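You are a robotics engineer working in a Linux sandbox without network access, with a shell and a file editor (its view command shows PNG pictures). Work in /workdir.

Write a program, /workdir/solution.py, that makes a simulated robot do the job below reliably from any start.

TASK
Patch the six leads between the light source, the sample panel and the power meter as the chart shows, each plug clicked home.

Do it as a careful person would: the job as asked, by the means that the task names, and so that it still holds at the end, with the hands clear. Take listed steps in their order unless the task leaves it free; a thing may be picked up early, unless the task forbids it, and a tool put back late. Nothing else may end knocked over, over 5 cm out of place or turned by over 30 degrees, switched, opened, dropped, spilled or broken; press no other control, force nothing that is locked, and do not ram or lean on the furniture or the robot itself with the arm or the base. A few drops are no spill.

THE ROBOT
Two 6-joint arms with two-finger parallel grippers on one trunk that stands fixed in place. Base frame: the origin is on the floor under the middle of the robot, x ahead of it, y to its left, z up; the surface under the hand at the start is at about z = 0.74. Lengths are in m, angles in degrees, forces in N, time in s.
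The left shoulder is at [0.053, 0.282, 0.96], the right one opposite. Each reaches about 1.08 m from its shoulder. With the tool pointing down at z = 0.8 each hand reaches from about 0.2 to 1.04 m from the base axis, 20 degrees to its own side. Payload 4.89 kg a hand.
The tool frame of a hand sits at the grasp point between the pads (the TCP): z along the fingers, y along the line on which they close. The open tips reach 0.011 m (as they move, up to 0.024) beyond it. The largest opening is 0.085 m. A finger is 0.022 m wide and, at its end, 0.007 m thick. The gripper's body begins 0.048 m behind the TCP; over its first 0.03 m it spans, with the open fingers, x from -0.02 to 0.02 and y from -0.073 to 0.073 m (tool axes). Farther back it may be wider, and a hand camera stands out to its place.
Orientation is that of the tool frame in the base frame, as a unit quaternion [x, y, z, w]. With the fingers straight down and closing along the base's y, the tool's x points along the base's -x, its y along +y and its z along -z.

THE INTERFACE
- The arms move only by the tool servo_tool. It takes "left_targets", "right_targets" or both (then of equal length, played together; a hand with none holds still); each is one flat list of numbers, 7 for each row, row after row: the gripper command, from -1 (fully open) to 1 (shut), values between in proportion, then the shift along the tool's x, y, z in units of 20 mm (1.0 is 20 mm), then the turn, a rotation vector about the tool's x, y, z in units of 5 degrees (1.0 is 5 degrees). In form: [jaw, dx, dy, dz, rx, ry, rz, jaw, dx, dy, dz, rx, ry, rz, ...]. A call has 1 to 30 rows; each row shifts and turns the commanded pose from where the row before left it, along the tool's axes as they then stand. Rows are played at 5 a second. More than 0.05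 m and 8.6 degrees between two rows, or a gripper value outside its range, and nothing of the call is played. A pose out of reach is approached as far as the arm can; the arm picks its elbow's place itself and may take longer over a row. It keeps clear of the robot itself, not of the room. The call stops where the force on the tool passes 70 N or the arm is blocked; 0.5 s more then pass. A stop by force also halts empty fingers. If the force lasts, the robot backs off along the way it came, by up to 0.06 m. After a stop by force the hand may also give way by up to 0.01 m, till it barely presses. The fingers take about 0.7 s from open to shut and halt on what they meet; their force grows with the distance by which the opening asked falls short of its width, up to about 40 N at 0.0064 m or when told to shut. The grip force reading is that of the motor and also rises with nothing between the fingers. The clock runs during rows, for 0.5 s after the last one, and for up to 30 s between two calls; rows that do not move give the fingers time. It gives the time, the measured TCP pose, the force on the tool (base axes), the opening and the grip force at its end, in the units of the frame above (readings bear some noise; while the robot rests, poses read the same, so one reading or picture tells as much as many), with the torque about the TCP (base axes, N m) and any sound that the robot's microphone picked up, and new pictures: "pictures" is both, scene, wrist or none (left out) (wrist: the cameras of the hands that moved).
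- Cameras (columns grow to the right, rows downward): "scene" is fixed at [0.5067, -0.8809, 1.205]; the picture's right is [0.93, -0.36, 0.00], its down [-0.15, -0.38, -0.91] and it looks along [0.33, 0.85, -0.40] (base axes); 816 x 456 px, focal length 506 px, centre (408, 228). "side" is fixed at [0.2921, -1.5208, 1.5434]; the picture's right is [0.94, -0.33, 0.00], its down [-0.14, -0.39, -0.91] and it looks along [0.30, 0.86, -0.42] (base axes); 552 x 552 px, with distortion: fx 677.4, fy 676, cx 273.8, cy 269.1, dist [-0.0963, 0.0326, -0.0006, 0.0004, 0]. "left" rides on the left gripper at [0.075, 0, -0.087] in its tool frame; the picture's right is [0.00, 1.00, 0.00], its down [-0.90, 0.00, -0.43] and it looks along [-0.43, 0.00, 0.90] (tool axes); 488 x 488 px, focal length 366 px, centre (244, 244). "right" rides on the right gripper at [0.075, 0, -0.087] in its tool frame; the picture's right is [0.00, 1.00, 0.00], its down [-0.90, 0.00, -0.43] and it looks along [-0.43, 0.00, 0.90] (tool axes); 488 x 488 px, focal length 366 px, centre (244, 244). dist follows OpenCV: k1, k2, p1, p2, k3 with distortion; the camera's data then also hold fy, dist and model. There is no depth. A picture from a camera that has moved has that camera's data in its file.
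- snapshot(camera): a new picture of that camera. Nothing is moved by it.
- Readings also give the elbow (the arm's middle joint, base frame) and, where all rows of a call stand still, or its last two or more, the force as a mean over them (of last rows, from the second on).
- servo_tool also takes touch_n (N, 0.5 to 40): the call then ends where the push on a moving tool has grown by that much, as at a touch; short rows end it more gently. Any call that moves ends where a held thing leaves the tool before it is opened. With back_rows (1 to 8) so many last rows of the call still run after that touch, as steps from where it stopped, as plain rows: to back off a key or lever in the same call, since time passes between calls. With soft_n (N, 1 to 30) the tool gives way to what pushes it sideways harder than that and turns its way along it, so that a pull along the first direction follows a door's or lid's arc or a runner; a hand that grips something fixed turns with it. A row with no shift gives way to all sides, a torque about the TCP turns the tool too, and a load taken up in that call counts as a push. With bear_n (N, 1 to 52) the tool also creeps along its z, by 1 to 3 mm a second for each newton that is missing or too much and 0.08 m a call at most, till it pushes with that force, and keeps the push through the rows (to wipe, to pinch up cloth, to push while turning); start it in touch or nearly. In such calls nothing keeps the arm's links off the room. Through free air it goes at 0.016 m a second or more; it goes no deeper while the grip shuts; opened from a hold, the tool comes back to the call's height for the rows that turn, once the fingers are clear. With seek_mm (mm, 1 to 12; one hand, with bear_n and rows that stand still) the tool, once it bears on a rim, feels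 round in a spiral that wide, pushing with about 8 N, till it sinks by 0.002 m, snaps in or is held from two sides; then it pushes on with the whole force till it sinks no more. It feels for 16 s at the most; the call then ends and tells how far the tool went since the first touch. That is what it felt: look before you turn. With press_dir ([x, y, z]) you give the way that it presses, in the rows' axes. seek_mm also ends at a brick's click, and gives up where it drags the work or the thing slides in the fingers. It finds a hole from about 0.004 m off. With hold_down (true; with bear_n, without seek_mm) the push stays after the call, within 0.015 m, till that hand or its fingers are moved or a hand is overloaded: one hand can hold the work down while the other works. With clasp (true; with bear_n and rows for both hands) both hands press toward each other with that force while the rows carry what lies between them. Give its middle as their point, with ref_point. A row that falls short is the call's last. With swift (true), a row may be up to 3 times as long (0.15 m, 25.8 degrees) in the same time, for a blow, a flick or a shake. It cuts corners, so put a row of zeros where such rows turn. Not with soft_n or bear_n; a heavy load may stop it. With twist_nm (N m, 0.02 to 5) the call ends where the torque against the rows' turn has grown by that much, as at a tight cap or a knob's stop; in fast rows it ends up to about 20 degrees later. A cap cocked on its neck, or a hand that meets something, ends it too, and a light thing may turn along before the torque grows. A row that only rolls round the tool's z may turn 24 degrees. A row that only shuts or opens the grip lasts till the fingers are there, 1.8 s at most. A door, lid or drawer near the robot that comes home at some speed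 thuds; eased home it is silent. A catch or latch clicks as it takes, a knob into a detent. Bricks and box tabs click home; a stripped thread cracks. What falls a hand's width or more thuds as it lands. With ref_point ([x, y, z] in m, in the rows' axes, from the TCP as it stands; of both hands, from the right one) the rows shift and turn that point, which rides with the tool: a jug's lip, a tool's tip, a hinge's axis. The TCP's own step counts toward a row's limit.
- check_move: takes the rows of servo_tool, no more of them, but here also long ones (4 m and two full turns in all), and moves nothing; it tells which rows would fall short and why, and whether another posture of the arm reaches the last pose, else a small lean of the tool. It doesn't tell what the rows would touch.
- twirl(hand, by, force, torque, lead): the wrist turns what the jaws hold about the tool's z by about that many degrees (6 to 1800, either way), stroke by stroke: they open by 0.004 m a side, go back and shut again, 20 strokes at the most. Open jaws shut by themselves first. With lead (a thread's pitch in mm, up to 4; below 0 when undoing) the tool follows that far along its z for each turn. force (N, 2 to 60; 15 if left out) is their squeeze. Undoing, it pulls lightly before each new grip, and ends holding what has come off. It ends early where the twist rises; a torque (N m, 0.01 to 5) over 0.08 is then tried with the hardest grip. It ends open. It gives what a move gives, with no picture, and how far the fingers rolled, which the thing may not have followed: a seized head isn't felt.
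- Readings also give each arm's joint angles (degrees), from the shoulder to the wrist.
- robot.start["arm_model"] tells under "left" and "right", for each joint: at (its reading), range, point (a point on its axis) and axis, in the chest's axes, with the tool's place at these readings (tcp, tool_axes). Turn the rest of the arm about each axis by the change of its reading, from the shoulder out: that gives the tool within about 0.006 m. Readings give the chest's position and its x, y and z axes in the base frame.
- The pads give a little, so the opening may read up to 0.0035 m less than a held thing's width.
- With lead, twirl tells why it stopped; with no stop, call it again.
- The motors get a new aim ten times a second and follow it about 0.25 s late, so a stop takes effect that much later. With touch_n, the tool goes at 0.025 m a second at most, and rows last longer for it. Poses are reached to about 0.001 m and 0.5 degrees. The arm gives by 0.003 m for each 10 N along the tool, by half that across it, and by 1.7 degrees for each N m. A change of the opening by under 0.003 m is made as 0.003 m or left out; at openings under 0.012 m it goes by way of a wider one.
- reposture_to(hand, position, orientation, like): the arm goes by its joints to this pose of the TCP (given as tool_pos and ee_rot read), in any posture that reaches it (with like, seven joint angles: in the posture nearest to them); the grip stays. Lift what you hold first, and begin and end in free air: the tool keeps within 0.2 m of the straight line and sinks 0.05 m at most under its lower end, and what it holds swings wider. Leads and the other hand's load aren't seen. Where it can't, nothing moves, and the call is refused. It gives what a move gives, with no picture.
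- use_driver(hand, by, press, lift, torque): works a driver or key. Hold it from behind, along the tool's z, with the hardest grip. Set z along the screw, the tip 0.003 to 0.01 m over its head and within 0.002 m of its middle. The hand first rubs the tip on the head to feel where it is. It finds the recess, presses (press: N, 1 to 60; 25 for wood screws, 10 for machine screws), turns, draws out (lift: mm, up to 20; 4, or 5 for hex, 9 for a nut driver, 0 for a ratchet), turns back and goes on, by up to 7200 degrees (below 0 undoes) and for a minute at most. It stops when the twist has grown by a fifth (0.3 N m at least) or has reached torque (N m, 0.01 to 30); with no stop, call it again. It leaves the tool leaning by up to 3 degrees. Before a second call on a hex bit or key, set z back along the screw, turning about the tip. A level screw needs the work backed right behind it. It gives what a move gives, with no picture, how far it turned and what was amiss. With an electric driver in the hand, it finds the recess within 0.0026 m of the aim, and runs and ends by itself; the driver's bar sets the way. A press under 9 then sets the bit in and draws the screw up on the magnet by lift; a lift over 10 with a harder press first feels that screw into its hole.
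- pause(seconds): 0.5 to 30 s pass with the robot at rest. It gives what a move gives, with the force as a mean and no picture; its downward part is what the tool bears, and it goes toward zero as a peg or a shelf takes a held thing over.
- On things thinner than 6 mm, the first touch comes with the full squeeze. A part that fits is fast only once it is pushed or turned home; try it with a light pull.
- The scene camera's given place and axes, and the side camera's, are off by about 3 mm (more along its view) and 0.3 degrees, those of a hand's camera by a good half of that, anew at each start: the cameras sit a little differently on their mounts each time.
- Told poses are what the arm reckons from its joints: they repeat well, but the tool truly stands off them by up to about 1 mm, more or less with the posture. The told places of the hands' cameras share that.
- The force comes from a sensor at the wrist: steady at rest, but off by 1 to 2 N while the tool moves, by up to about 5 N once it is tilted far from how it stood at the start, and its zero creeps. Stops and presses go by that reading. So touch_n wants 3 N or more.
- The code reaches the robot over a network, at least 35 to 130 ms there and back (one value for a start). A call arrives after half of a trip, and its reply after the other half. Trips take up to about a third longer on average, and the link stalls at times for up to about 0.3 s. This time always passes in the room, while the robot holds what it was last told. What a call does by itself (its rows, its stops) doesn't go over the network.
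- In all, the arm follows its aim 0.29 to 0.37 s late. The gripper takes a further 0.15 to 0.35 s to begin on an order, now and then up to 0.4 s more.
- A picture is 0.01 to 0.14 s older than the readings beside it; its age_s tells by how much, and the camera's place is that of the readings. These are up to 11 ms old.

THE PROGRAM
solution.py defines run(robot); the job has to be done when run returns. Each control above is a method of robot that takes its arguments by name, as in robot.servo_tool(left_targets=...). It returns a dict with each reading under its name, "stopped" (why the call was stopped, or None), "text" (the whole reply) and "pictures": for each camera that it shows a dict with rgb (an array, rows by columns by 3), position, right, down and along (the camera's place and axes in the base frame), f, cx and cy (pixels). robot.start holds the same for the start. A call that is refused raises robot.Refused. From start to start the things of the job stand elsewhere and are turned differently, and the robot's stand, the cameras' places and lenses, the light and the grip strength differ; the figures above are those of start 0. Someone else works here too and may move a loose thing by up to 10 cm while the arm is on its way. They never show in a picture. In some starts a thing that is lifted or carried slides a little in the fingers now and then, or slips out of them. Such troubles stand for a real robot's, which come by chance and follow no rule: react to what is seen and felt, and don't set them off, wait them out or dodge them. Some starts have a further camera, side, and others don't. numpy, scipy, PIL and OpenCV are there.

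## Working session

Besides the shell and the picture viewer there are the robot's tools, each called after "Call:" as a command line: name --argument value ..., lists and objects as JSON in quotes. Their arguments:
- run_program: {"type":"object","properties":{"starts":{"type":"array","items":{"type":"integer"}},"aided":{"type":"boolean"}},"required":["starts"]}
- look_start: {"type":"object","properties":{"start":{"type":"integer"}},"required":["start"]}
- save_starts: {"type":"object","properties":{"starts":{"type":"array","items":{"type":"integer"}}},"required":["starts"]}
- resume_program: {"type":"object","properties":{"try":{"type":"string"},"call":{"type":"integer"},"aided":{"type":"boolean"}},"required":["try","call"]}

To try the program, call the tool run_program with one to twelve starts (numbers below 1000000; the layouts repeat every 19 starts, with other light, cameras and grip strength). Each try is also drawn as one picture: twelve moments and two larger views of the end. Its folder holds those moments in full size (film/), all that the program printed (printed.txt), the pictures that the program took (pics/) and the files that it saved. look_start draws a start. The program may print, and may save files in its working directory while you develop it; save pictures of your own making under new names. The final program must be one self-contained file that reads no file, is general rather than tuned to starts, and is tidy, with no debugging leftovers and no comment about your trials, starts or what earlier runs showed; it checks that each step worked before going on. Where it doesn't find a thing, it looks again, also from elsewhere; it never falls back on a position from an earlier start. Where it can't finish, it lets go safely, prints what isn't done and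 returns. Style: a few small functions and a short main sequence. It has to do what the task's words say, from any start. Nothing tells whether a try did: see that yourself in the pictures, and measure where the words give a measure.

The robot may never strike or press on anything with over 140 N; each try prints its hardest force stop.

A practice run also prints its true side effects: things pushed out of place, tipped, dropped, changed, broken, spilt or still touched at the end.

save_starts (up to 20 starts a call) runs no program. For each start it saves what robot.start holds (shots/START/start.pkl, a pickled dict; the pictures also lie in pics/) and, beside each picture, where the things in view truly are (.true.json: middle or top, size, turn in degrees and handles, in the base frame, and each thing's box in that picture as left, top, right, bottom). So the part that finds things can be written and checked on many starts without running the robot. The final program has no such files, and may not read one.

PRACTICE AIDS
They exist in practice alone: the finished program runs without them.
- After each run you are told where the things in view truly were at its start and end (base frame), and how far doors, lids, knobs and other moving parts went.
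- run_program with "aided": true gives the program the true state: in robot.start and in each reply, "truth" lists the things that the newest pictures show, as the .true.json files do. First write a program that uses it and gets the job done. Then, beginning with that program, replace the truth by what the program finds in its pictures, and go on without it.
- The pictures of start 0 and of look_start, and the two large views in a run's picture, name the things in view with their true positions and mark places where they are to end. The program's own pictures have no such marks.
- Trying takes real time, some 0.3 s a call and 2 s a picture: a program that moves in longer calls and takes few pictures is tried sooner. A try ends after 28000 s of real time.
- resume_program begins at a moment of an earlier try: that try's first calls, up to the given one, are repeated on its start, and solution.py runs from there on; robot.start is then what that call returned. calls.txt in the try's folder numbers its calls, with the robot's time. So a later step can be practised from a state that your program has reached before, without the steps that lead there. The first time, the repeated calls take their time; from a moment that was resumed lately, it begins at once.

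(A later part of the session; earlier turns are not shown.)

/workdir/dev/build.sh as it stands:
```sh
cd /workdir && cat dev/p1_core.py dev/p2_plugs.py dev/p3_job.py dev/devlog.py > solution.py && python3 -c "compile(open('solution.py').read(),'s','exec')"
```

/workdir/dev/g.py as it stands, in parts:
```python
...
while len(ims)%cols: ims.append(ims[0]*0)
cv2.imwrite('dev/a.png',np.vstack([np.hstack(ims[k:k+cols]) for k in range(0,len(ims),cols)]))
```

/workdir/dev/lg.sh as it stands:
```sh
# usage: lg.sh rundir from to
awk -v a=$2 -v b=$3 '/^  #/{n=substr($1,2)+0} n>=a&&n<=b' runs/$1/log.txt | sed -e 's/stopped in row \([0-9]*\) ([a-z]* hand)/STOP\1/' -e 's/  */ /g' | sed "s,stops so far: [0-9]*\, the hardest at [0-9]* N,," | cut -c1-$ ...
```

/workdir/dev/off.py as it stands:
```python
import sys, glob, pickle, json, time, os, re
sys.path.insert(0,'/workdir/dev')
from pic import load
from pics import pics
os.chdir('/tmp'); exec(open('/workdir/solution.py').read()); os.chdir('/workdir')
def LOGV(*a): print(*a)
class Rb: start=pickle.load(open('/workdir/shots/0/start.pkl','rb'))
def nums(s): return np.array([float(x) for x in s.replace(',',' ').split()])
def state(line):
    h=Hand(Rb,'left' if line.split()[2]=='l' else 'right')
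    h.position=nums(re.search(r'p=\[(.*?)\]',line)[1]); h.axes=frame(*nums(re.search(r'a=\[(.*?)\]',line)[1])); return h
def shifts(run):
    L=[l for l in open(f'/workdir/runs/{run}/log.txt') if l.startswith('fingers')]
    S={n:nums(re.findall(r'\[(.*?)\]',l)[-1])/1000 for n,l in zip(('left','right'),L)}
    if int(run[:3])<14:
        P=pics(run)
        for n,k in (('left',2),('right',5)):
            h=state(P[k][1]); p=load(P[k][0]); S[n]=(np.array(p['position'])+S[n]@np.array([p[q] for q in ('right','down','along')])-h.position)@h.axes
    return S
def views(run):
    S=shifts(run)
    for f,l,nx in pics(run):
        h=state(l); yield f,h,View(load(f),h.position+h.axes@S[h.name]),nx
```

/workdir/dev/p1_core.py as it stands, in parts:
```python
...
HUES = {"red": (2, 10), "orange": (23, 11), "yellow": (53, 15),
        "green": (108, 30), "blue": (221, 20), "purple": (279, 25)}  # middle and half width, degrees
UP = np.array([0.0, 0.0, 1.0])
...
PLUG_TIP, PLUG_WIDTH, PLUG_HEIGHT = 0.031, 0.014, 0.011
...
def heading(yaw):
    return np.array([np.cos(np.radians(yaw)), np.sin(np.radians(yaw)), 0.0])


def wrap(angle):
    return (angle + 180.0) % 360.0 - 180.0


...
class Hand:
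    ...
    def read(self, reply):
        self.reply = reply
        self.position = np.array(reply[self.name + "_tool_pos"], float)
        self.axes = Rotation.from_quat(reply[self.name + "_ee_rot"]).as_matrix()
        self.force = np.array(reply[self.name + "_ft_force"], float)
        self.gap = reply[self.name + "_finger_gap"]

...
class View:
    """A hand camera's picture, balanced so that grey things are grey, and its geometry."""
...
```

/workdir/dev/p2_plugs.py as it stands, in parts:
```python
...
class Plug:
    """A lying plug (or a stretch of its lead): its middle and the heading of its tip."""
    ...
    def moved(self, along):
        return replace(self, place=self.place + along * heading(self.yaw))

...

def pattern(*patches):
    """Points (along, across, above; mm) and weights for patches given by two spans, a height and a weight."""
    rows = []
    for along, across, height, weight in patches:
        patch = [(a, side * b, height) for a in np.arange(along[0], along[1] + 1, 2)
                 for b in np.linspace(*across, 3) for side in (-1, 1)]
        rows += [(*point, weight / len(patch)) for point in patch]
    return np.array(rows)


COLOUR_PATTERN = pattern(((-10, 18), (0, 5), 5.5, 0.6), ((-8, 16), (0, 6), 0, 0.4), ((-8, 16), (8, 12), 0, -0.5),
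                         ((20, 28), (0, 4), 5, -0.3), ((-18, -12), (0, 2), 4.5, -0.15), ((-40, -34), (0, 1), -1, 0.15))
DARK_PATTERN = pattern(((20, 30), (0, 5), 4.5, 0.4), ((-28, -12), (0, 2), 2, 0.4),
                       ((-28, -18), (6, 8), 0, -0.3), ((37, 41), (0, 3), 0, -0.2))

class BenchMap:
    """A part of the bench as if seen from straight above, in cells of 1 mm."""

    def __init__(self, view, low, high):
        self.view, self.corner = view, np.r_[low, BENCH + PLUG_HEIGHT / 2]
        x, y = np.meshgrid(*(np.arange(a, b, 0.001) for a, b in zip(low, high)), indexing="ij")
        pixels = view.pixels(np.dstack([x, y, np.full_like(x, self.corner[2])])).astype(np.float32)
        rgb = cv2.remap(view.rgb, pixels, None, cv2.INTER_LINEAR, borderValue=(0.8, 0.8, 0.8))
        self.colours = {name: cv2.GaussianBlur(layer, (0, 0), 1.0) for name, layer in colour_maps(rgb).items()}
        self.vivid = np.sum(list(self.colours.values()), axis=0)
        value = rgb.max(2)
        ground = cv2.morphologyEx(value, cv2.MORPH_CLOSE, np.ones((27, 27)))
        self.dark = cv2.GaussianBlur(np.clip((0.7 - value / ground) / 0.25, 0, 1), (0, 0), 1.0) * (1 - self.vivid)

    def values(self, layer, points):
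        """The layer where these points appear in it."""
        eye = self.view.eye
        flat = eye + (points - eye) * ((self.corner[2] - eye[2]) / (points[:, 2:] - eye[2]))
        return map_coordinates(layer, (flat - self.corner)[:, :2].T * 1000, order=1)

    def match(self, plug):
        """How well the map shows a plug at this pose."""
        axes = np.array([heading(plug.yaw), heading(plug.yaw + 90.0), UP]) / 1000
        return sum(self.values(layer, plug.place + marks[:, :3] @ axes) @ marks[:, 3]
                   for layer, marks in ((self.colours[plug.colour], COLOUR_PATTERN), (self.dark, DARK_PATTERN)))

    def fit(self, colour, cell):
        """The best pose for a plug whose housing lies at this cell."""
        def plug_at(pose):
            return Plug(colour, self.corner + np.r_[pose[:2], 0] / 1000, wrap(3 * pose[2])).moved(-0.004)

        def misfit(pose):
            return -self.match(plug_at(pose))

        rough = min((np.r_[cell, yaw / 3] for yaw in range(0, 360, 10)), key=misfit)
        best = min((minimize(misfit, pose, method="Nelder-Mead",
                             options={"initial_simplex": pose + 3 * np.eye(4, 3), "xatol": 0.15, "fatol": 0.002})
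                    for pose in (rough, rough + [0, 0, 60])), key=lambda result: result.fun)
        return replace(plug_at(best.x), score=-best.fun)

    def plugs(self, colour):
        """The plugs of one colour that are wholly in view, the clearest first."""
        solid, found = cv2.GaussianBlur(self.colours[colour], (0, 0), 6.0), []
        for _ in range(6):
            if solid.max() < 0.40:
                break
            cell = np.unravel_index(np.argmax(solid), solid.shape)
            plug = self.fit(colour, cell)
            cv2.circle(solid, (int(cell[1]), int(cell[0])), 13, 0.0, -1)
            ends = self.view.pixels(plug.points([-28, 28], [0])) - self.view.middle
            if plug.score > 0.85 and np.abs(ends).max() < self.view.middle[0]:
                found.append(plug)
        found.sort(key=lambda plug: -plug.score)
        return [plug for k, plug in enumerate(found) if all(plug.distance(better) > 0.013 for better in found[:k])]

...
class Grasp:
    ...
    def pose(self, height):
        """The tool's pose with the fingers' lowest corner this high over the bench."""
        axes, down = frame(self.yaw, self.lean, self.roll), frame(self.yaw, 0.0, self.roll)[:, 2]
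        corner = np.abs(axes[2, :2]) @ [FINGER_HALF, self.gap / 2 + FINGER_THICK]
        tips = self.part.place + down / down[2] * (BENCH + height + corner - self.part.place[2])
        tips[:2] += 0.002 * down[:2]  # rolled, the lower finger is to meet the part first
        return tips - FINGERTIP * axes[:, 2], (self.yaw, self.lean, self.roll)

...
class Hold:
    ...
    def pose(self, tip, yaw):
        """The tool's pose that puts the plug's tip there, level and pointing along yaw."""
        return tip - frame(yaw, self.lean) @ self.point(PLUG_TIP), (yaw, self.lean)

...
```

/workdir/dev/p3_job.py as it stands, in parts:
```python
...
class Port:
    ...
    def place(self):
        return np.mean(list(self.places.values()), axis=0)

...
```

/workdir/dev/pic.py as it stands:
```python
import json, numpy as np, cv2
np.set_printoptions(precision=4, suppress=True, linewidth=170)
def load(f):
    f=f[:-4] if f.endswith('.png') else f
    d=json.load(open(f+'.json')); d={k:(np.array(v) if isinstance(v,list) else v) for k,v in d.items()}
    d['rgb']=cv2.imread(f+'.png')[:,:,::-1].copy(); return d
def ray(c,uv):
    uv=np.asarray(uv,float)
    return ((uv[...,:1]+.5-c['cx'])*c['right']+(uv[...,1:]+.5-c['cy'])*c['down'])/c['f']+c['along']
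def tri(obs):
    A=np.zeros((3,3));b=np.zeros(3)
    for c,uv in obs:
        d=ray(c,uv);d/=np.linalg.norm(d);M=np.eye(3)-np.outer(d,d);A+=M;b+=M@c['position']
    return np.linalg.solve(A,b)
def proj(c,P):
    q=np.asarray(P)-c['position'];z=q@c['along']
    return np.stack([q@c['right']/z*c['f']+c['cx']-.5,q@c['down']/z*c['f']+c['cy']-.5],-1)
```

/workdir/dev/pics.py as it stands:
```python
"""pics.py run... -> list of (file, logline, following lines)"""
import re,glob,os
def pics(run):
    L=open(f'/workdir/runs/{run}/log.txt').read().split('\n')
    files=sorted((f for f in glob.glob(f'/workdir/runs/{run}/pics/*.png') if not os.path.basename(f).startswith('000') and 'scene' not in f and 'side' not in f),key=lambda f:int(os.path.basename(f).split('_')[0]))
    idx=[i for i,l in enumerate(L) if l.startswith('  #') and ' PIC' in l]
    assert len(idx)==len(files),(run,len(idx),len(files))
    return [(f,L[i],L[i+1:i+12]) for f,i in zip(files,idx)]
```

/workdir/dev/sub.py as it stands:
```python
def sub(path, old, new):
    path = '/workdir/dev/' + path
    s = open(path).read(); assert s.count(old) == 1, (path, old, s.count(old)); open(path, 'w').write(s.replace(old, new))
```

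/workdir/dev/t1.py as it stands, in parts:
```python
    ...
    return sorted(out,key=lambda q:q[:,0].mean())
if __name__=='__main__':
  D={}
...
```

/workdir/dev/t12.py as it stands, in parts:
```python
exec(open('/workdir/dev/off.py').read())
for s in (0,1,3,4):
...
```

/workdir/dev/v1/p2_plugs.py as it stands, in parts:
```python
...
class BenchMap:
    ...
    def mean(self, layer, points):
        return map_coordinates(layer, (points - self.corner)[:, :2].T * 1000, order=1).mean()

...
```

```bash
cd /workdir; cat > dev/t19.py <<'EOF'
exec(open('/workdir/dev/off.py').read())
L=[l for l in open('runs/016_start20/log.txt') if 'PIC' in l]
cam=np.array([75.4877, -0.0249, -87.7796])/1000
out=[]
for f,l in (('186',L[0]),('187',L[1])):
    h=state(l); v=View(load(f'runs/016_start20/pics/{f}_left.png'),h.position+h.axes@cam)
    b=BenchMap(v,np.array([0.6613,0.1518])-0.06,np.array([0.6613,0.1518])+0.06)
    p=b.plugs('yellow')[0]; print(p)
    def best(q):
        r=minimize(lambda x:-b.match(Plug('yellow',q.place+np.r_[x[:2],0]/1000,q.yaw+x[2])),np.zeros(3),method='Nelder-Mead',options={'initial_simplex':2*np.eye(4,3)})
        return Plug('yellow',q.place+np.r_[r.x[:2],0]/1000,q.yaw+r.x[2],-r.fun)
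    for q in (p,best(replace(p.moved(0.008),yaw=wrap(p.yaw+180)))):
        axes=np.array([heading(q.yaw),heading(q.yaw+90),UP])/1000
        print(q,b.match(q))
        for layer,M in ((b.colours['yellow'],COLOUR_PATTERN),(b.dark,DARK_PATTERN)):
            val=b.values(layer,q.place+M[:,:3]@axes)
            cuts=np.flatnonzero(np.diff(M[:,3]))+1
            print('   ',[(round(float(w.sum()),2),round(float(x.mean()),2)) for x,w in zip(np.split(val,cuts),np.split(M[:,3],cuts))])
    out.append(np.hstack([b.colours['yellow'],b.dark,b.vivid]))
cv2.imwrite('dev/a.png',cv2.resize(np.vstack(out).clip(0,1)*255,None,fx=3,fy=3))
EOF
python3 dev/t19.py
```

```text
Plug(colour='yellow', place=array([0.6612, 0.1522, 0.7455]), yaw=np.float64(76.09738597194246), score=np.float64(1.3565656029828288))
Plug(colour='yellow', place=array([0.6612, 0.1522, 0.7455]), yaw=np.float64(76.09738597194246), score=np.float64(1.3565656029828288)) 1.3565656029828288
    [(0.6, 0.98), (0.4, 1.0), (-0.5, 0.3), (-0.3, 0.06), (-0.15, 0.29), (0.15, 0.0)]
    [(0.4, 0.7), (0.4, 0.82), (-0.3, 0.04), (-0.2, 0.06)]
Plug(colour='yellow', place=array([0.6621, 0.1584, 0.7455]), yaw=np.float64(-100.02286677794014), score=np.float64(1.3490312441365764)) 1.3490312441365764
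    [(0.6, 1.0), (0.4, 0.99), (-0.5, 0.29), (-0.3, 0.1), (-0.15, 0.32), (0.15, 0.01)]
    [(0.4, 0.81), (0.4, 0.73), (-0.3, 0.14), (-0.2, 0.0)]
Plug(colour='yellow', place=array([0.6623, 0.1591, 0.7455]), yaw=np.float64(-99.33332749974818), score=np.float64(1.4633148877286868))
Plug(colour='yellow', place=array([0.6623, 0.1591, 0.7455]), yaw=np.float64(-99.33332749974818), score=np.float64(1.4633148877286868)) 1.4633148877286868
    [(0.6, 0.98), (0.4, 0.98), (-0.5, 0.2), (-0.3, 0.05), (-0.15, 0.08), (0.15, 0.25)]
    [(0.4, 0.92), (0.4, 0.84), (-0.3, 0.34), (-0.2, 0.12)]
Plug(colour='yellow', place=array([0.6613, 0.1517, 0.7455]), yaw=np.float64(75.05600683122304), score=np.float64(1.4501903831532554)) 1.4501903831532554
    [(0.6, 0.96), (0.4, 0.97), (-0.5, 0.21), (-0.3, 0.02), (-0.15, 0.08), (0.15, 0.0)]
    [(0.4, 0.84), (0.4, 0.94), (-0.3, 0.15), (-0.2, 0.31)][ WARN:0@0.629] global loadsave.cpp:1063 imwrite_ Unsupported depth image for selected encoder is fallbacked to CV_8U.
```

View /workdir/dev/a.png

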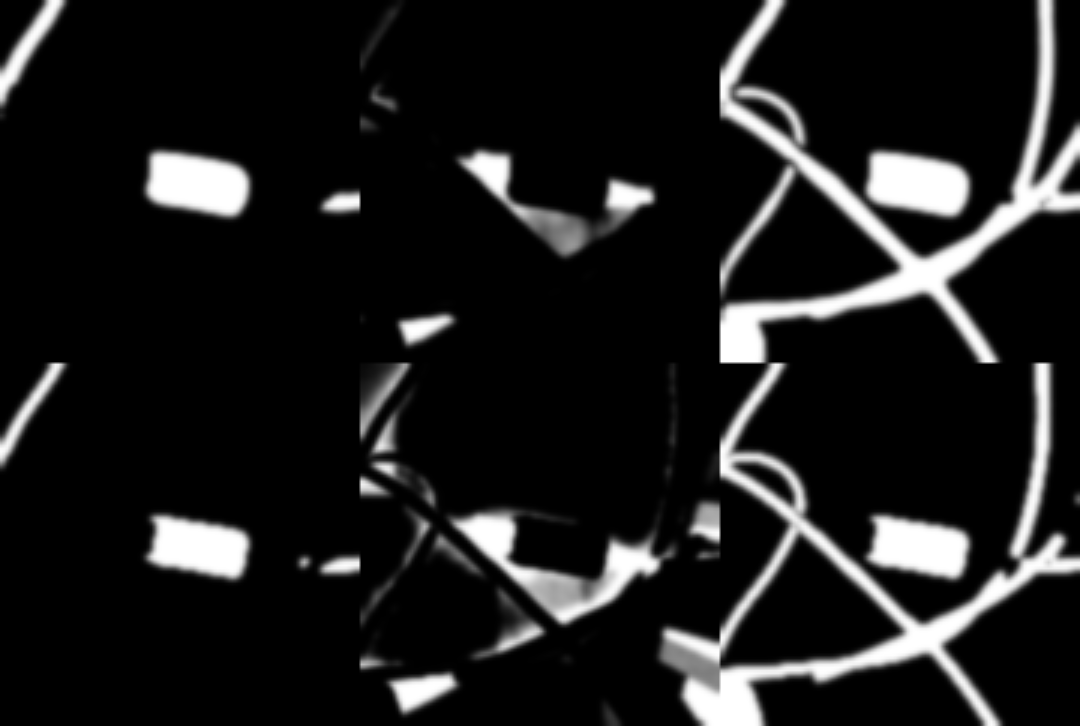

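```bash
cd /workdir; grep -m1 "^A " runs/014_start23/log.txt runs/014_start16/log.txt; sh dev/lg.sh 014_start23 236 282 150 | grep -v "n=1 \|^gap\|^touch\|^grasp" | cut -c1-150; grep -c "^roll" runs/01*/log.txt | grep -v ":0"; cat shots/0/pics/000_right.true.json | head -c 900
```

```text
runs/014_start23/log.txt:A 0.1 {'left': array([0.9051, 0.2053, 0.7862])}
runs/014_start16/log.txt:A -0.3 {'left': array([0.9052, 0.1557, 0.7848])}
 #236 t=628.4 r n=2 p=[ 0.8804 -0.1228 0.8782] a=[-0.1 16.2 0.1] f=[-0.6 -0.8 -1.4] g=21.3 
 #237 t=630.7 r n=8 p=[ 0.7146 -0.1001 1.1104] a=[ 0.1 0.1 -0. ] f=[-0.5 -0.6 0.1] g=85.3 PIC 
survey r(0.777,0.125,-35,1.3) p(0.794,-0.032,-114,1.0)
JOB red Z right 0.0 -0.0
 #238 t=634.0 r n=11 p=[0.7743 0.1265 0.8344] a=[-35.2 9.9 -0.2] f=[-0.5 -1. 0.4] g=19.2 PIC 
close (0.7773,0.1279,-31.9,1.36,False)
 #239 t=635.4 r n=3 p=[0.7742 0.13 0.7854] a=[-32.2 10.1 0.3] f=[-0.3 -0.7 0.4] g=19.2 
draw on
 #243 t=642.7 r n=3 p=[0.8162 0.1036 0.7807] a=[-32.2 10. -0.2] f=[-0.3 -0.8 0. ] g=14.3 {'touch_n': 8.0} 
 #244 t=653.2 r n=18 p=[ 0.816 -0.0828 0.8291] a=[-20.5 10.1 0.2] f=[ 0.3 -0.3 -0.8] g=14.3 {'touch_n': 8.0} STOP8: TOUCH 
snag STOP8: the force on the tool changed by as much as was asked; the commanded pose now lies on the row's line, as far along as the tool got
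 #245 t=662.2 r n=8 p=[0.7617 0.0625 0.7828] a=[-32.1 10.2 0.1] f=[-0.3 -1. 0.4] g=14.3 {'touch_n': 8.0} 
 #248 t=666.3 r n=2 p=[0.7615 0.0609 0.8385] a=[-32. 9.6 -0.3] f=[-0.5 -1.2 -0.6] g=21.3 
 #249 t=668.8 r n=9 p=[ 0.7149 -0.1008 1.11 ] a=[ 0.2 0.1 -0.1] f=[-0.4 -0.2 0.2] g=85.3 PIC 
survey r(0.765,0.058,-36,1.5) p(0.792,-0.030,-114,1.6)
JOB red Z right 0.0 -0.0
 #250 t=671.9 r n=10 p=[0.762 0.0606 0.8355] a=[-35.9 9.7 0.1] f=[ 0.3 -0.8 0.6] g=18.5 PIC 
close (0.7658,0.0590,-33.8,1.63,False)
 #251 t=673.4 r n=3 p=[0.763 0.0611 0.7853] a=[-33.9 10.2 -0. ] f=[-0.4 -0.8 0.4] g=18.5 
draw on
 #255 t=680.9 r n=3 p=[0.8032 0.033 0.7804] a=[-33.9 10.2 -0. ] f=[-0.1 -0.7 0.1] g=14.3 {'touch_n': 8.0} 
 #256 t=690.0 r n=16 p=[ 0.8081 -0.1186 0.8293] a=[-22.1 10.4 0.3] f=[-0.2 -0.3 -0.2] g=14.3 {'touch_n': 8.0} STOP7: TOUCH 
snag STOP7: the force on the tool changed by as much as was asked; the commanded pose now lies on the row's line, as far along as the tool got
 #257 t=699.5 r n=8 p=[0.761 0.0426 0.783 ] a=[-33.9 10.3 -0.3] f=[-0.3 -1. 0.5] g=14.3 {'touch_n': 8.0} 
 #260 t=703.7 r n=2 p=[0.7608 0.0409 0.8386] a=[-34. 9.8 -0.1] f=[-0.2 -1. -0.3] g=21.3 
 #261 t=706.2 r n=9 p=[ 0.7134 -0.0997 1.11 ] a=[ 0.1 0.3 -0.2] f=[-0.1 -0.7 -0.5] g=84.8 PIC 
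survey r(0.766,0.038,-40,1.5) p(0.792,-0.030,-115,1.6)
JOB red Z right 0.0 -0.0
 #262 t=709.2 r n=10 p=[0.7622 0.0419 0.8355] a=[-40.4 9.8 0. ] f=[-0.3 -1.3 0.3] g=18.7 PIC 
close (0.7658,0.0397,-37.5,1.63,False)
 #263 t=710.7 r n=3 p=[0.763 0.0424 0.7852] a=[-37.4 10.3 -0. ] f=[-0.4 -1.5 0.4] g=18.7 
draw on
 #267 t=718.0 r n=3 p=[0.8022 0.0118 0.7807] a=[-37.3 9.8 0. ] f=[-0.8 -1.2 0.6] g=14.3 {'touch_n': 8.0} 
 #268 t=726.4 r n=15 p=[ 0.8051 -0.1212 0.8297] a=[-25.3 9.8 0.2] f=[-0.4 -0.6 0. ] g=14.3 {'touch_n': 8.0} STOP7: TOUCH 
snag STOP7: the force on the tool changed by as much as was asked; the commanded pose now lies on the row's line, as far along as the tool got
 #269 t=735.2 r n=8 p=[0.7618 0.0219 0.7816] a=[-37.3 10.3 -0.3] f=[-0.1 -1.1 0.3] g=14.3 {'touch_n': 8.0} 
 #272 t=739.7 r n=2 p=[0.7618 0.0222 0.8382] a=[-37.8 9.9 -0.1] f=[ 0.1 -0.7 0. ] g=21.3 
 #273 t=742.4 r n=9 p=[ 0.7159 -0.1027 1.1097] a=[ 0.2 -0.1 0.2] f=[-0.5 -0.6 -0.5] g=85.3 PIC 
survey r(0.766,0.020,-46,1.5) p(0.792,-0.030,-115,1.6)
JOB red Z right 0.0 -0.0
 #274 t=745.7 r n=11 p=[0.7634 0.0227 0.8352] a=[-45.7 9.8 0.1] f=[ 0. -0.8 1.6] g=18.7 PIC 
close (0.7664,0.0208,-43.2,1.48,False)
 #275 t=747.1 r n=3 p=[0.7636 0.0236 0.7852] a=[-43.4 10.3 -0.2] f=[-0.1 -1.8 1.1] g=18.7 
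 #279 t=772.7 r n=16 p=[ 0.8362 -0.4066 0.8296] a=[-0.8 9.9 -0. ] f=[-1.1 -0.9 -0.2] g=14.3 {'touch_n': 8.0} 
 #280 t=773.8 r n=2 p=[ 0.8362 -0.4067 0.8295] a=[-0.9 9.9 -0. ] f=[-1. -0.8 -0.4] g=14.3 PIC 
hold red [289.2 342.1] [-0.1611 -0.1646 2.7553] [-0.1179 0.1934] foreign 0.000
 #281 t=778.0 r n=17 p=[ 0.8739 -0.406 0.8089] a=[-0. 12.5 -0.3] f=[-5.9 -2.1 -0.9] g=14.3 {'touch_n': 12} 
fed 5.3
 #282 t=779.6 r n=4 p=[ 0.8812 -0.406 0.809 ] a=[ 0. 11.8 0.1] f=[-24.6 -2.6 1.3] g=14.3 {'touch_n': 40} heard: snap snap
pushed Z snap 12.3
runs/011_start3/log.txt:8
{"time_s": 0.0, "things": [{"name": "yellow test lead", "centre": [0.669, 0.237, 0.742], "corners": [[0.678, 0.065, 0.745], [0.678, 0.065, 0.745], [0.668, 0.369, 0.742], [0.644, 0.367, 0.742]], "top_z": 0.745}, {"name": "yellow test plug", "centre": [0.682, 0.036, 0.745], "size": [0.014, 0.011, 0.062], "yaw": -172.0, "tilt": 90, "foot_top_z": [0.74, 0.751]}, {"name": "yellow test plug", "centre": [0.705, 0.105, 0.745], "size": [0.014, 0.011, 0.062], "yaw": -172.0, "tilt": 90, "foot_top_z": [0.74, 0.751]}, {"name": "orange test lead", "centre": [0.804, -0.302, 0.743], "corners": [[0.784, -0.419, 0.744], [0.825, -0.416, 0.744], [0.81, -0.137, 0.745], [0.81, -0.137, 0.745]], "top_z": 0.747, "box": [189, 198, 446, 270]}, {"name": "orange test plug", "centre": [0.814, -0.108, 0.745], "size": [0.014, 0.011, 0.062], "yaw": -8.0, "tilt": 90, "foot_top_z": [0.74, 0.751], "box": [444, 239, 488, 25
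```

```bash
cd /workdir/dev; cat sub.py; python3 - <<'EOF'
from sub import sub
s=open('p2_plugs.py').read()
a=s.index('def pattern('); b=s.index('class BenchMap')
s=s[:a]+'''def skin(*parts):
    """Patches on a plug's sides and top: place (along, across, above), size with the facing (across, above), and kind.

    Each part is given by its two ends and its half widths there (mm), whether it is square, and whether it is coloured.
    """
    patches, turn = [], np.radians(np.arange(-45.0, 226.0, 22.5))
    for ends, halves, square, coloured in parts:
        shape = np.c_[np.cos(turn), np.sin(turn)]
        shape = np.clip(1.42 * shape, -1, 1) * [1.0, PLUG_HEIGHT / PLUG_WIDTH] if square else shape
        for along in np.arange(ends[0] + 1, ends[1], 2):
            outline = shape * np.interp(along, ends, halves)
            patches += [(along, *middle, side[1], -side[0], coloured)
                        for middle, side in zip((outline[1:] + outline[:-1]) / 2, np.diff(outline, axis=0))]
    return np.array(patches)


SKIN = skin(((-41, -31), (1.3, 1.3), False, True), ((-31, -11), (2.0, 4.3), False, False),  # cable and boot
            ((-10, 18), (7.0, 7.0), True, True), ((19, 31), (5.6, 5.6), True, False))  # housing and nose


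'''+s[b:]
open('p2_plugs.py','w').write(s)
sub('p2_plugs.py','''        value = rgb.max(2)
        ground = cv2.morphologyEx(value, cv2.MORPH_CLOSE, np.ones((27, 27)))
        self.dark = cv2.GaussianBlur(np.clip((0.7 - value / ground) / 0.25, 0, 1), (0, 0), 1.0) * (1 - self.vivid)
''','''        ground = cv2.morphologyEx(rgb.min(2), cv2.MORPH_CLOSE, np.ones((35, 35)))
        dark = np.clip((0.64 - rgb.max(2) / np.maximum(ground, 0.3)) / 0.18, 0, 1)
        self.dark = cv2.GaussianBlur(dark, (0, 0), 0.8) * (1 - self.vivid)
''')
sub('p2_plugs.py','''        """How well the map shows a plug at this pose."""
        axes = np.array([heading(plug.yaw), heading(plug.yaw + 90.0), UP]) / 1000
        return sum(self.values(layer, plug.place + marks[:, :3] @ axes) @ marks[:, 3]
                   for layer, marks in ((self.colours[plug.colour], COLOUR_PATTERN), (self.dark, DARK_PATTERN)))
''','''        """How well (-1 to 1) the map shows a plug at this pose; what other leads hide counts neither for nor against."""
        axes = np.array([heading(plug.yaw), heading(plug.yaw + 90.0), UP])
        points, facing = plug.place + SKIN[:, :3] @ axes / 1000, SKIN[:, 3:5] @ axes[1:] @ (self.view.eye - plug.place)
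        own, dark, vivid = (self.values(layer, points) for layer in (self.colours[plug.colour], self.dark, self.vivid))
        fitting = np.where(SKIN[:, 5], own + vivid, 2 * dark + vivid - 0.5 * own) - 1
        spilling = self.values(self.colours[plug.colour], plug.points(np.arange(-8, 17, 4), [-12, 12])).mean()
        return np.average(fitting, weights=np.maximum(facing, 1e-9)) - 0.3 * spilling
''')
sub('p2_plugs.py','plug.score > 0.85','plug.score > 0.3')
EOF
sh build.sh; cd /workdir; cat > dev/t20.py <<'EOF'
exec(open('/workdir/dev/off.py').read())
def refine(b,q):
    r=minimize(lambda x:-b.match(Plug(q.colour,q.place+np.r_[x[:2],0]/1000,q.yaw+x[2])),np.zeros(3),method='Nelder-Mead',options={'initial_simplex':2*np.eye(4,3),'xatol':.1,'fatol':.002})
    return Plug(q.colour,q.place+np.r_[r.x[:2],0]/1000,q.yaw+r.x[2],-r.fun)
def rev(b,p): return refine(b,replace(p.moved(0.008),yaw=wrap(p.yaw+180)))
def show(b,ps): return ' '.join(f"{p.colour[0]}({p.place[0]:.3f},{p.place[1]:.3f},{p.yaw:.0f}|{p.score:.2f}/{rev(b,p).score:.2f})" for p in ps)
if __name__=='__main__':
    L=[l for l in open('runs/016_start20/log.txt') if 'PIC' in l]
    cam=np.array([75.4877, -0.0249, -87.7796])/1000
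    out=[]
    for f,l in (('186',L[0]),('187',L[1])):
        h=state(l); v=View(load(f'runs/016_start20/pics/{f}_left.png'),h.position+h.axes@cam)
        b=BenchMap(v,np.array([0.6613,0.1018])-0.1,np.array([0.6613,0.1018])+0.1)
        t=time.time(); ps=[p for c in HUES for p in b.plugs(c)]; print(time.time()-t,show(b,ps))
        out.append(np.hstack([b.colours['yellow'],b.dark,b.vivid]))
    cv2.imwrite('dev/a.png',cv2.resize((np.vstack(out).clip(0,1)*255).astype(np.uint8),None,fx=2,fy=2))
    S=[]
    for s in range(19):
        for cam in ('left','right'):
            p=load(f'shots/{s}/pics/000_{cam}.png'); v=View(p,p['position'])
            T=[t for t in json.load(open(f'shots/{s}/pics/000_{cam}.true.json'))['things'] if 'plug' in t['name']]
            b=BenchMap(v,np.array([0.55,-0.55]),np.array([0.85,0.45]))
            for c in HUES:
                for q in b.plugs(c):
                    tt=[t for t in T if t['name'].startswith(c) and np.linalg.norm(np.array(t['centre'])-q.place)<0.015]
                    if not tt: print('false',s,cam,show(b,[q])); continue
                    S.append((q.score,q.score-rev(b,q).score,wrap(q.yaw-tt[0]['yaw']-90),*((q.place-tt[0]['centre'])[:2]*1000)))
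    S=np.array(S); print(len(S)); print(np.percentile(S,[0,5,50,95,100],axis=0).round(2))
EOF
python3 dev/t20.py
```

```text
def sub(path, old, new):
    path = '/workdir/dev/' + path
    s = open(path).read(); assert s.count(old) == 1, (path, old, s.count(old)); open(path, 'w').write(s.replace(old, new))
0.41385698318481445 r(0.704,0.034,-91|0.48/0.28) r(0.716,0.094,-69|0.41/0.21) y(0.662,0.158,-100|0.79/0.68)
0.3053112030029297 r(0.717,0.094,-69|0.66/0.42) y(0.662,0.159,-100|0.87/0.78)
false 0 right b(0.684,-0.222,82|0.82/0.62)
false 0 right b(0.708,-0.291,82|0.81/0.61)
false 1 right b(0.676,-0.286,104|0.82/0.59)
false 1 right b(0.629,-0.231,103|0.78/0.59)
false 2 right b(0.638,-0.179,84|0.74/0.53)
false 2 right b(0.664,-0.248,84|0.74/0.52)
false 3 right b(0.669,-0.341,69|0.82/0.58)
false 3 right b(0.660,-0.269,70|0.81/0.59)
false 4 right b(0.707,-0.196,62|0.71/0.52)
false 4 right b(0.704,-0.269,55|0.71/0.51)
false 5 right b(0.643,-0.176,80|0.71/0.51)
false 5 right b(0.662,-0.253,74|0.69/0.49)
false 6 right b(0.689,-0.343,83|0.75/0.51)
false 6 right b(0.714,-0.410,83|0.75/0.53)
false 7 right b(0.658,-0.225,69|0.76/0.54)
false 7 right b(0.651,-0.154,69|0.75/0.54)
false 8 right b(0.636,-0.231,88|0.71/0.53)
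false 8 right b(0.667,-0.297,88|0.70/0.53)
false 9 right b(0.628,-0.360,92|0.78/0.56)
false 9 right b(0.663,-0.425,88|0.78/0.56)
false 10 right b(0.635,-0.263,94|0.80/0.61)
false 10 right b(0.671,-0.324,93|0.76/0.53)
false 11 right b(0.681,-0.281,97|0.82/0.60)
false 11 right b(0.721,-0.342,94|0.80/0.57)
false 12 right b(0.682,-0.244,75|0.78/0.58)
false 12 right b(0.690,-0.336,70|0.78/0.57)
false 13 right b(0.677,-0.204,88|0.80/0.55)
false 13 right b(0.707,-0.270,88|0.79/0.55)
false 14 right b(0.631,-0.183,87|0.75/0.53)
false 14 right b(0.659,-0.252,81|0.74/0.53)
false 15 right b(0.630,-0.193,74|0.81/0.62)
false 15 right b(0.643,-0.262,79|0.80/0.58)
false 16 right b(0.680,-0.295,46|0.78/0.59)
false 16 right b(0.685,-0.221,65|0.78/0.59)
false 17 right b(0.684,-0.255,87|0.77/0.54)
false 17 right b(0.713,-0.324,85|0.76/0.53)
false 18 right b(0.688,-0.202,83|0.82/0.61)
false 18 right b(0.713,-0.272,83|0.82/0.60)
196
[[  0.3    0.03 -12.55  -6.61  -4.84]
 [  0.54   0.12  -1.86  -3.54  -3.83]
 [  0.71   0.19   0.34  -0.04  -0.1 ]
 [  0.8    0.23   2.11   3.24   4.26]
 [  0.85   0.26   2.67   7.82   7.35]]
```

View /workdir/dev/a.png

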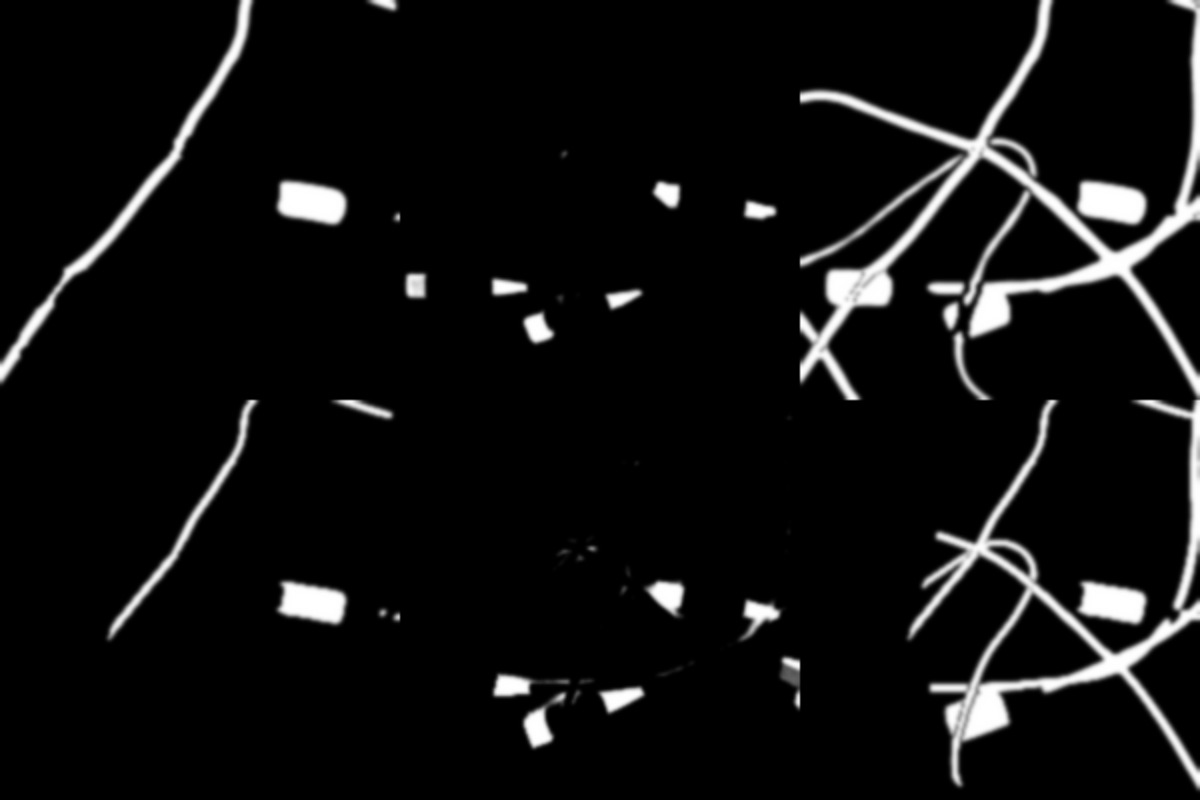

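```bash
cd /workdir; grep -m1 "^A " runs/014_start18/log.txt; sh dev/lg.sh 014_start18 203 270 120 | grep -v "^ #\|^gap\|^touch"; cat dev/t14.py
```

```text
A 0.1 {'left': array([0.9057, 0.2051, 0.7862])}
survey o(0.756,-0.069,96,1.3) g(0.770,-0.108,94,1.1)
JOB orange B left 0.031 -0.0
close (0.7568,-0.0697,93.4,1.37,False)
grasp 0.031 -0.0
slide (0.767,-0.052,93)
survey o(0.765,-0.054,94,1.3) g(0.780,-0.091,118,0.9)
JOB orange B left 0.031 -0.0
close (0.7659,-0.0532,91.9,1.44,False)
grasp 0.031 -0.0
slide (0.781,-0.040,92)
survey o(0.780,-0.040,92,1.4) g(0.793,-0.079,94,1.1)
JOB orange B left 0.031 -0.0
close (0.7806,-0.0397,90.0,1.50,False)
grasp 0.031 0.0
slide (0.791,-0.022,90)
survey o(0.789,-0.023,90,1.3) g(0.798,-0.062,78,1.2)
JOB orange B left 0.031 -0.0
close (0.7896,-0.0227,87.2,1.49,False)
grasp 0.031 0.0
slide (0.793,-0.003,87)
survey o(0.792,-0.003,88,1.3) g(0.801,-0.044,87,1.2)
JOB orange B left 0.031 0.0
close (0.7929,-0.0025,85.4,1.54,False)
grasp 0.031 0.0
slide (0.803,0.015,85)
survey o(0.803,0.015,90,1.2) g(0.809,-0.028,102,0.9)
JOB orange B left 0.031 0.0
close (0.8038,0.0154,84.7,1.40,False)
grasp 0.0 -15.0
astride
draw on
relay
survey o(0.810,0.059,93,1.4) g(0.792,-0.021,69,1.5)
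JOB orange B left 0.0 0.0
close (0.8103,0.0599,88.5,1.55,False)
grasp 0.0 0.0
# dry run of the planner on recorded surveys
exec(open('/workdir/dev/off.py').read())
def ports_of(run):
    P=[]
    for l in open(f'runs/{run}/log.txt'):
        m=re.match(r"\s*(A|B|C|X|Y|Z|\d IN|\d OUT) (-?[\d.]+) (\{.*\})",l)
        if m: P.append(Port(m[1],eval(m[3].replace('array','np.array')),float(m[2])))
    for p,c in zip(P,'yellow orange purple orange green yellow red purple blue blue green red'.split()): p.colour=c
    return P
if __name__=='__main__':
  hands=[Hand(Rb,'left'),Hand(Rb,'right')]
  for run in sys.argv[1:]:
    S=Station(ports_of(run))
    V=[v for f,h,v,nx in views(run)]; first=[k for k,(f,l,nx) in enumerate(pics(run)) if nx[0].startswith('survey')][0]
    v=V[first]; t=time.time()
    S.maps=[S.map_around(v,np.array([S.face,S.middle]),np.array([.36,.55]))]
    S.plugs=[p for c in HUES for p in S.loose_plugs(S.maps[0],c)]
    print(run,len(S.plugs),round(time.time()-t,2))
    for p in sorted(S.plugs,key=lambda p:-p.place[0])[:5]:
        G=S.maps[0].grasps(p); print('  ',p.colour,p.place[:2],round(p.yaw),[(g and (round(g.along,3),g.roll,round(g.cost,2))) for g in (S.best_grasp(h,p,G) for h in hands)])
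    t=time.time(); j=choose(S,hands); print('  ->',j[0].colour,j[0].place,j[1].name,j[2].name,j[3].along,j[3].roll,round(time.time()-t,2))
```

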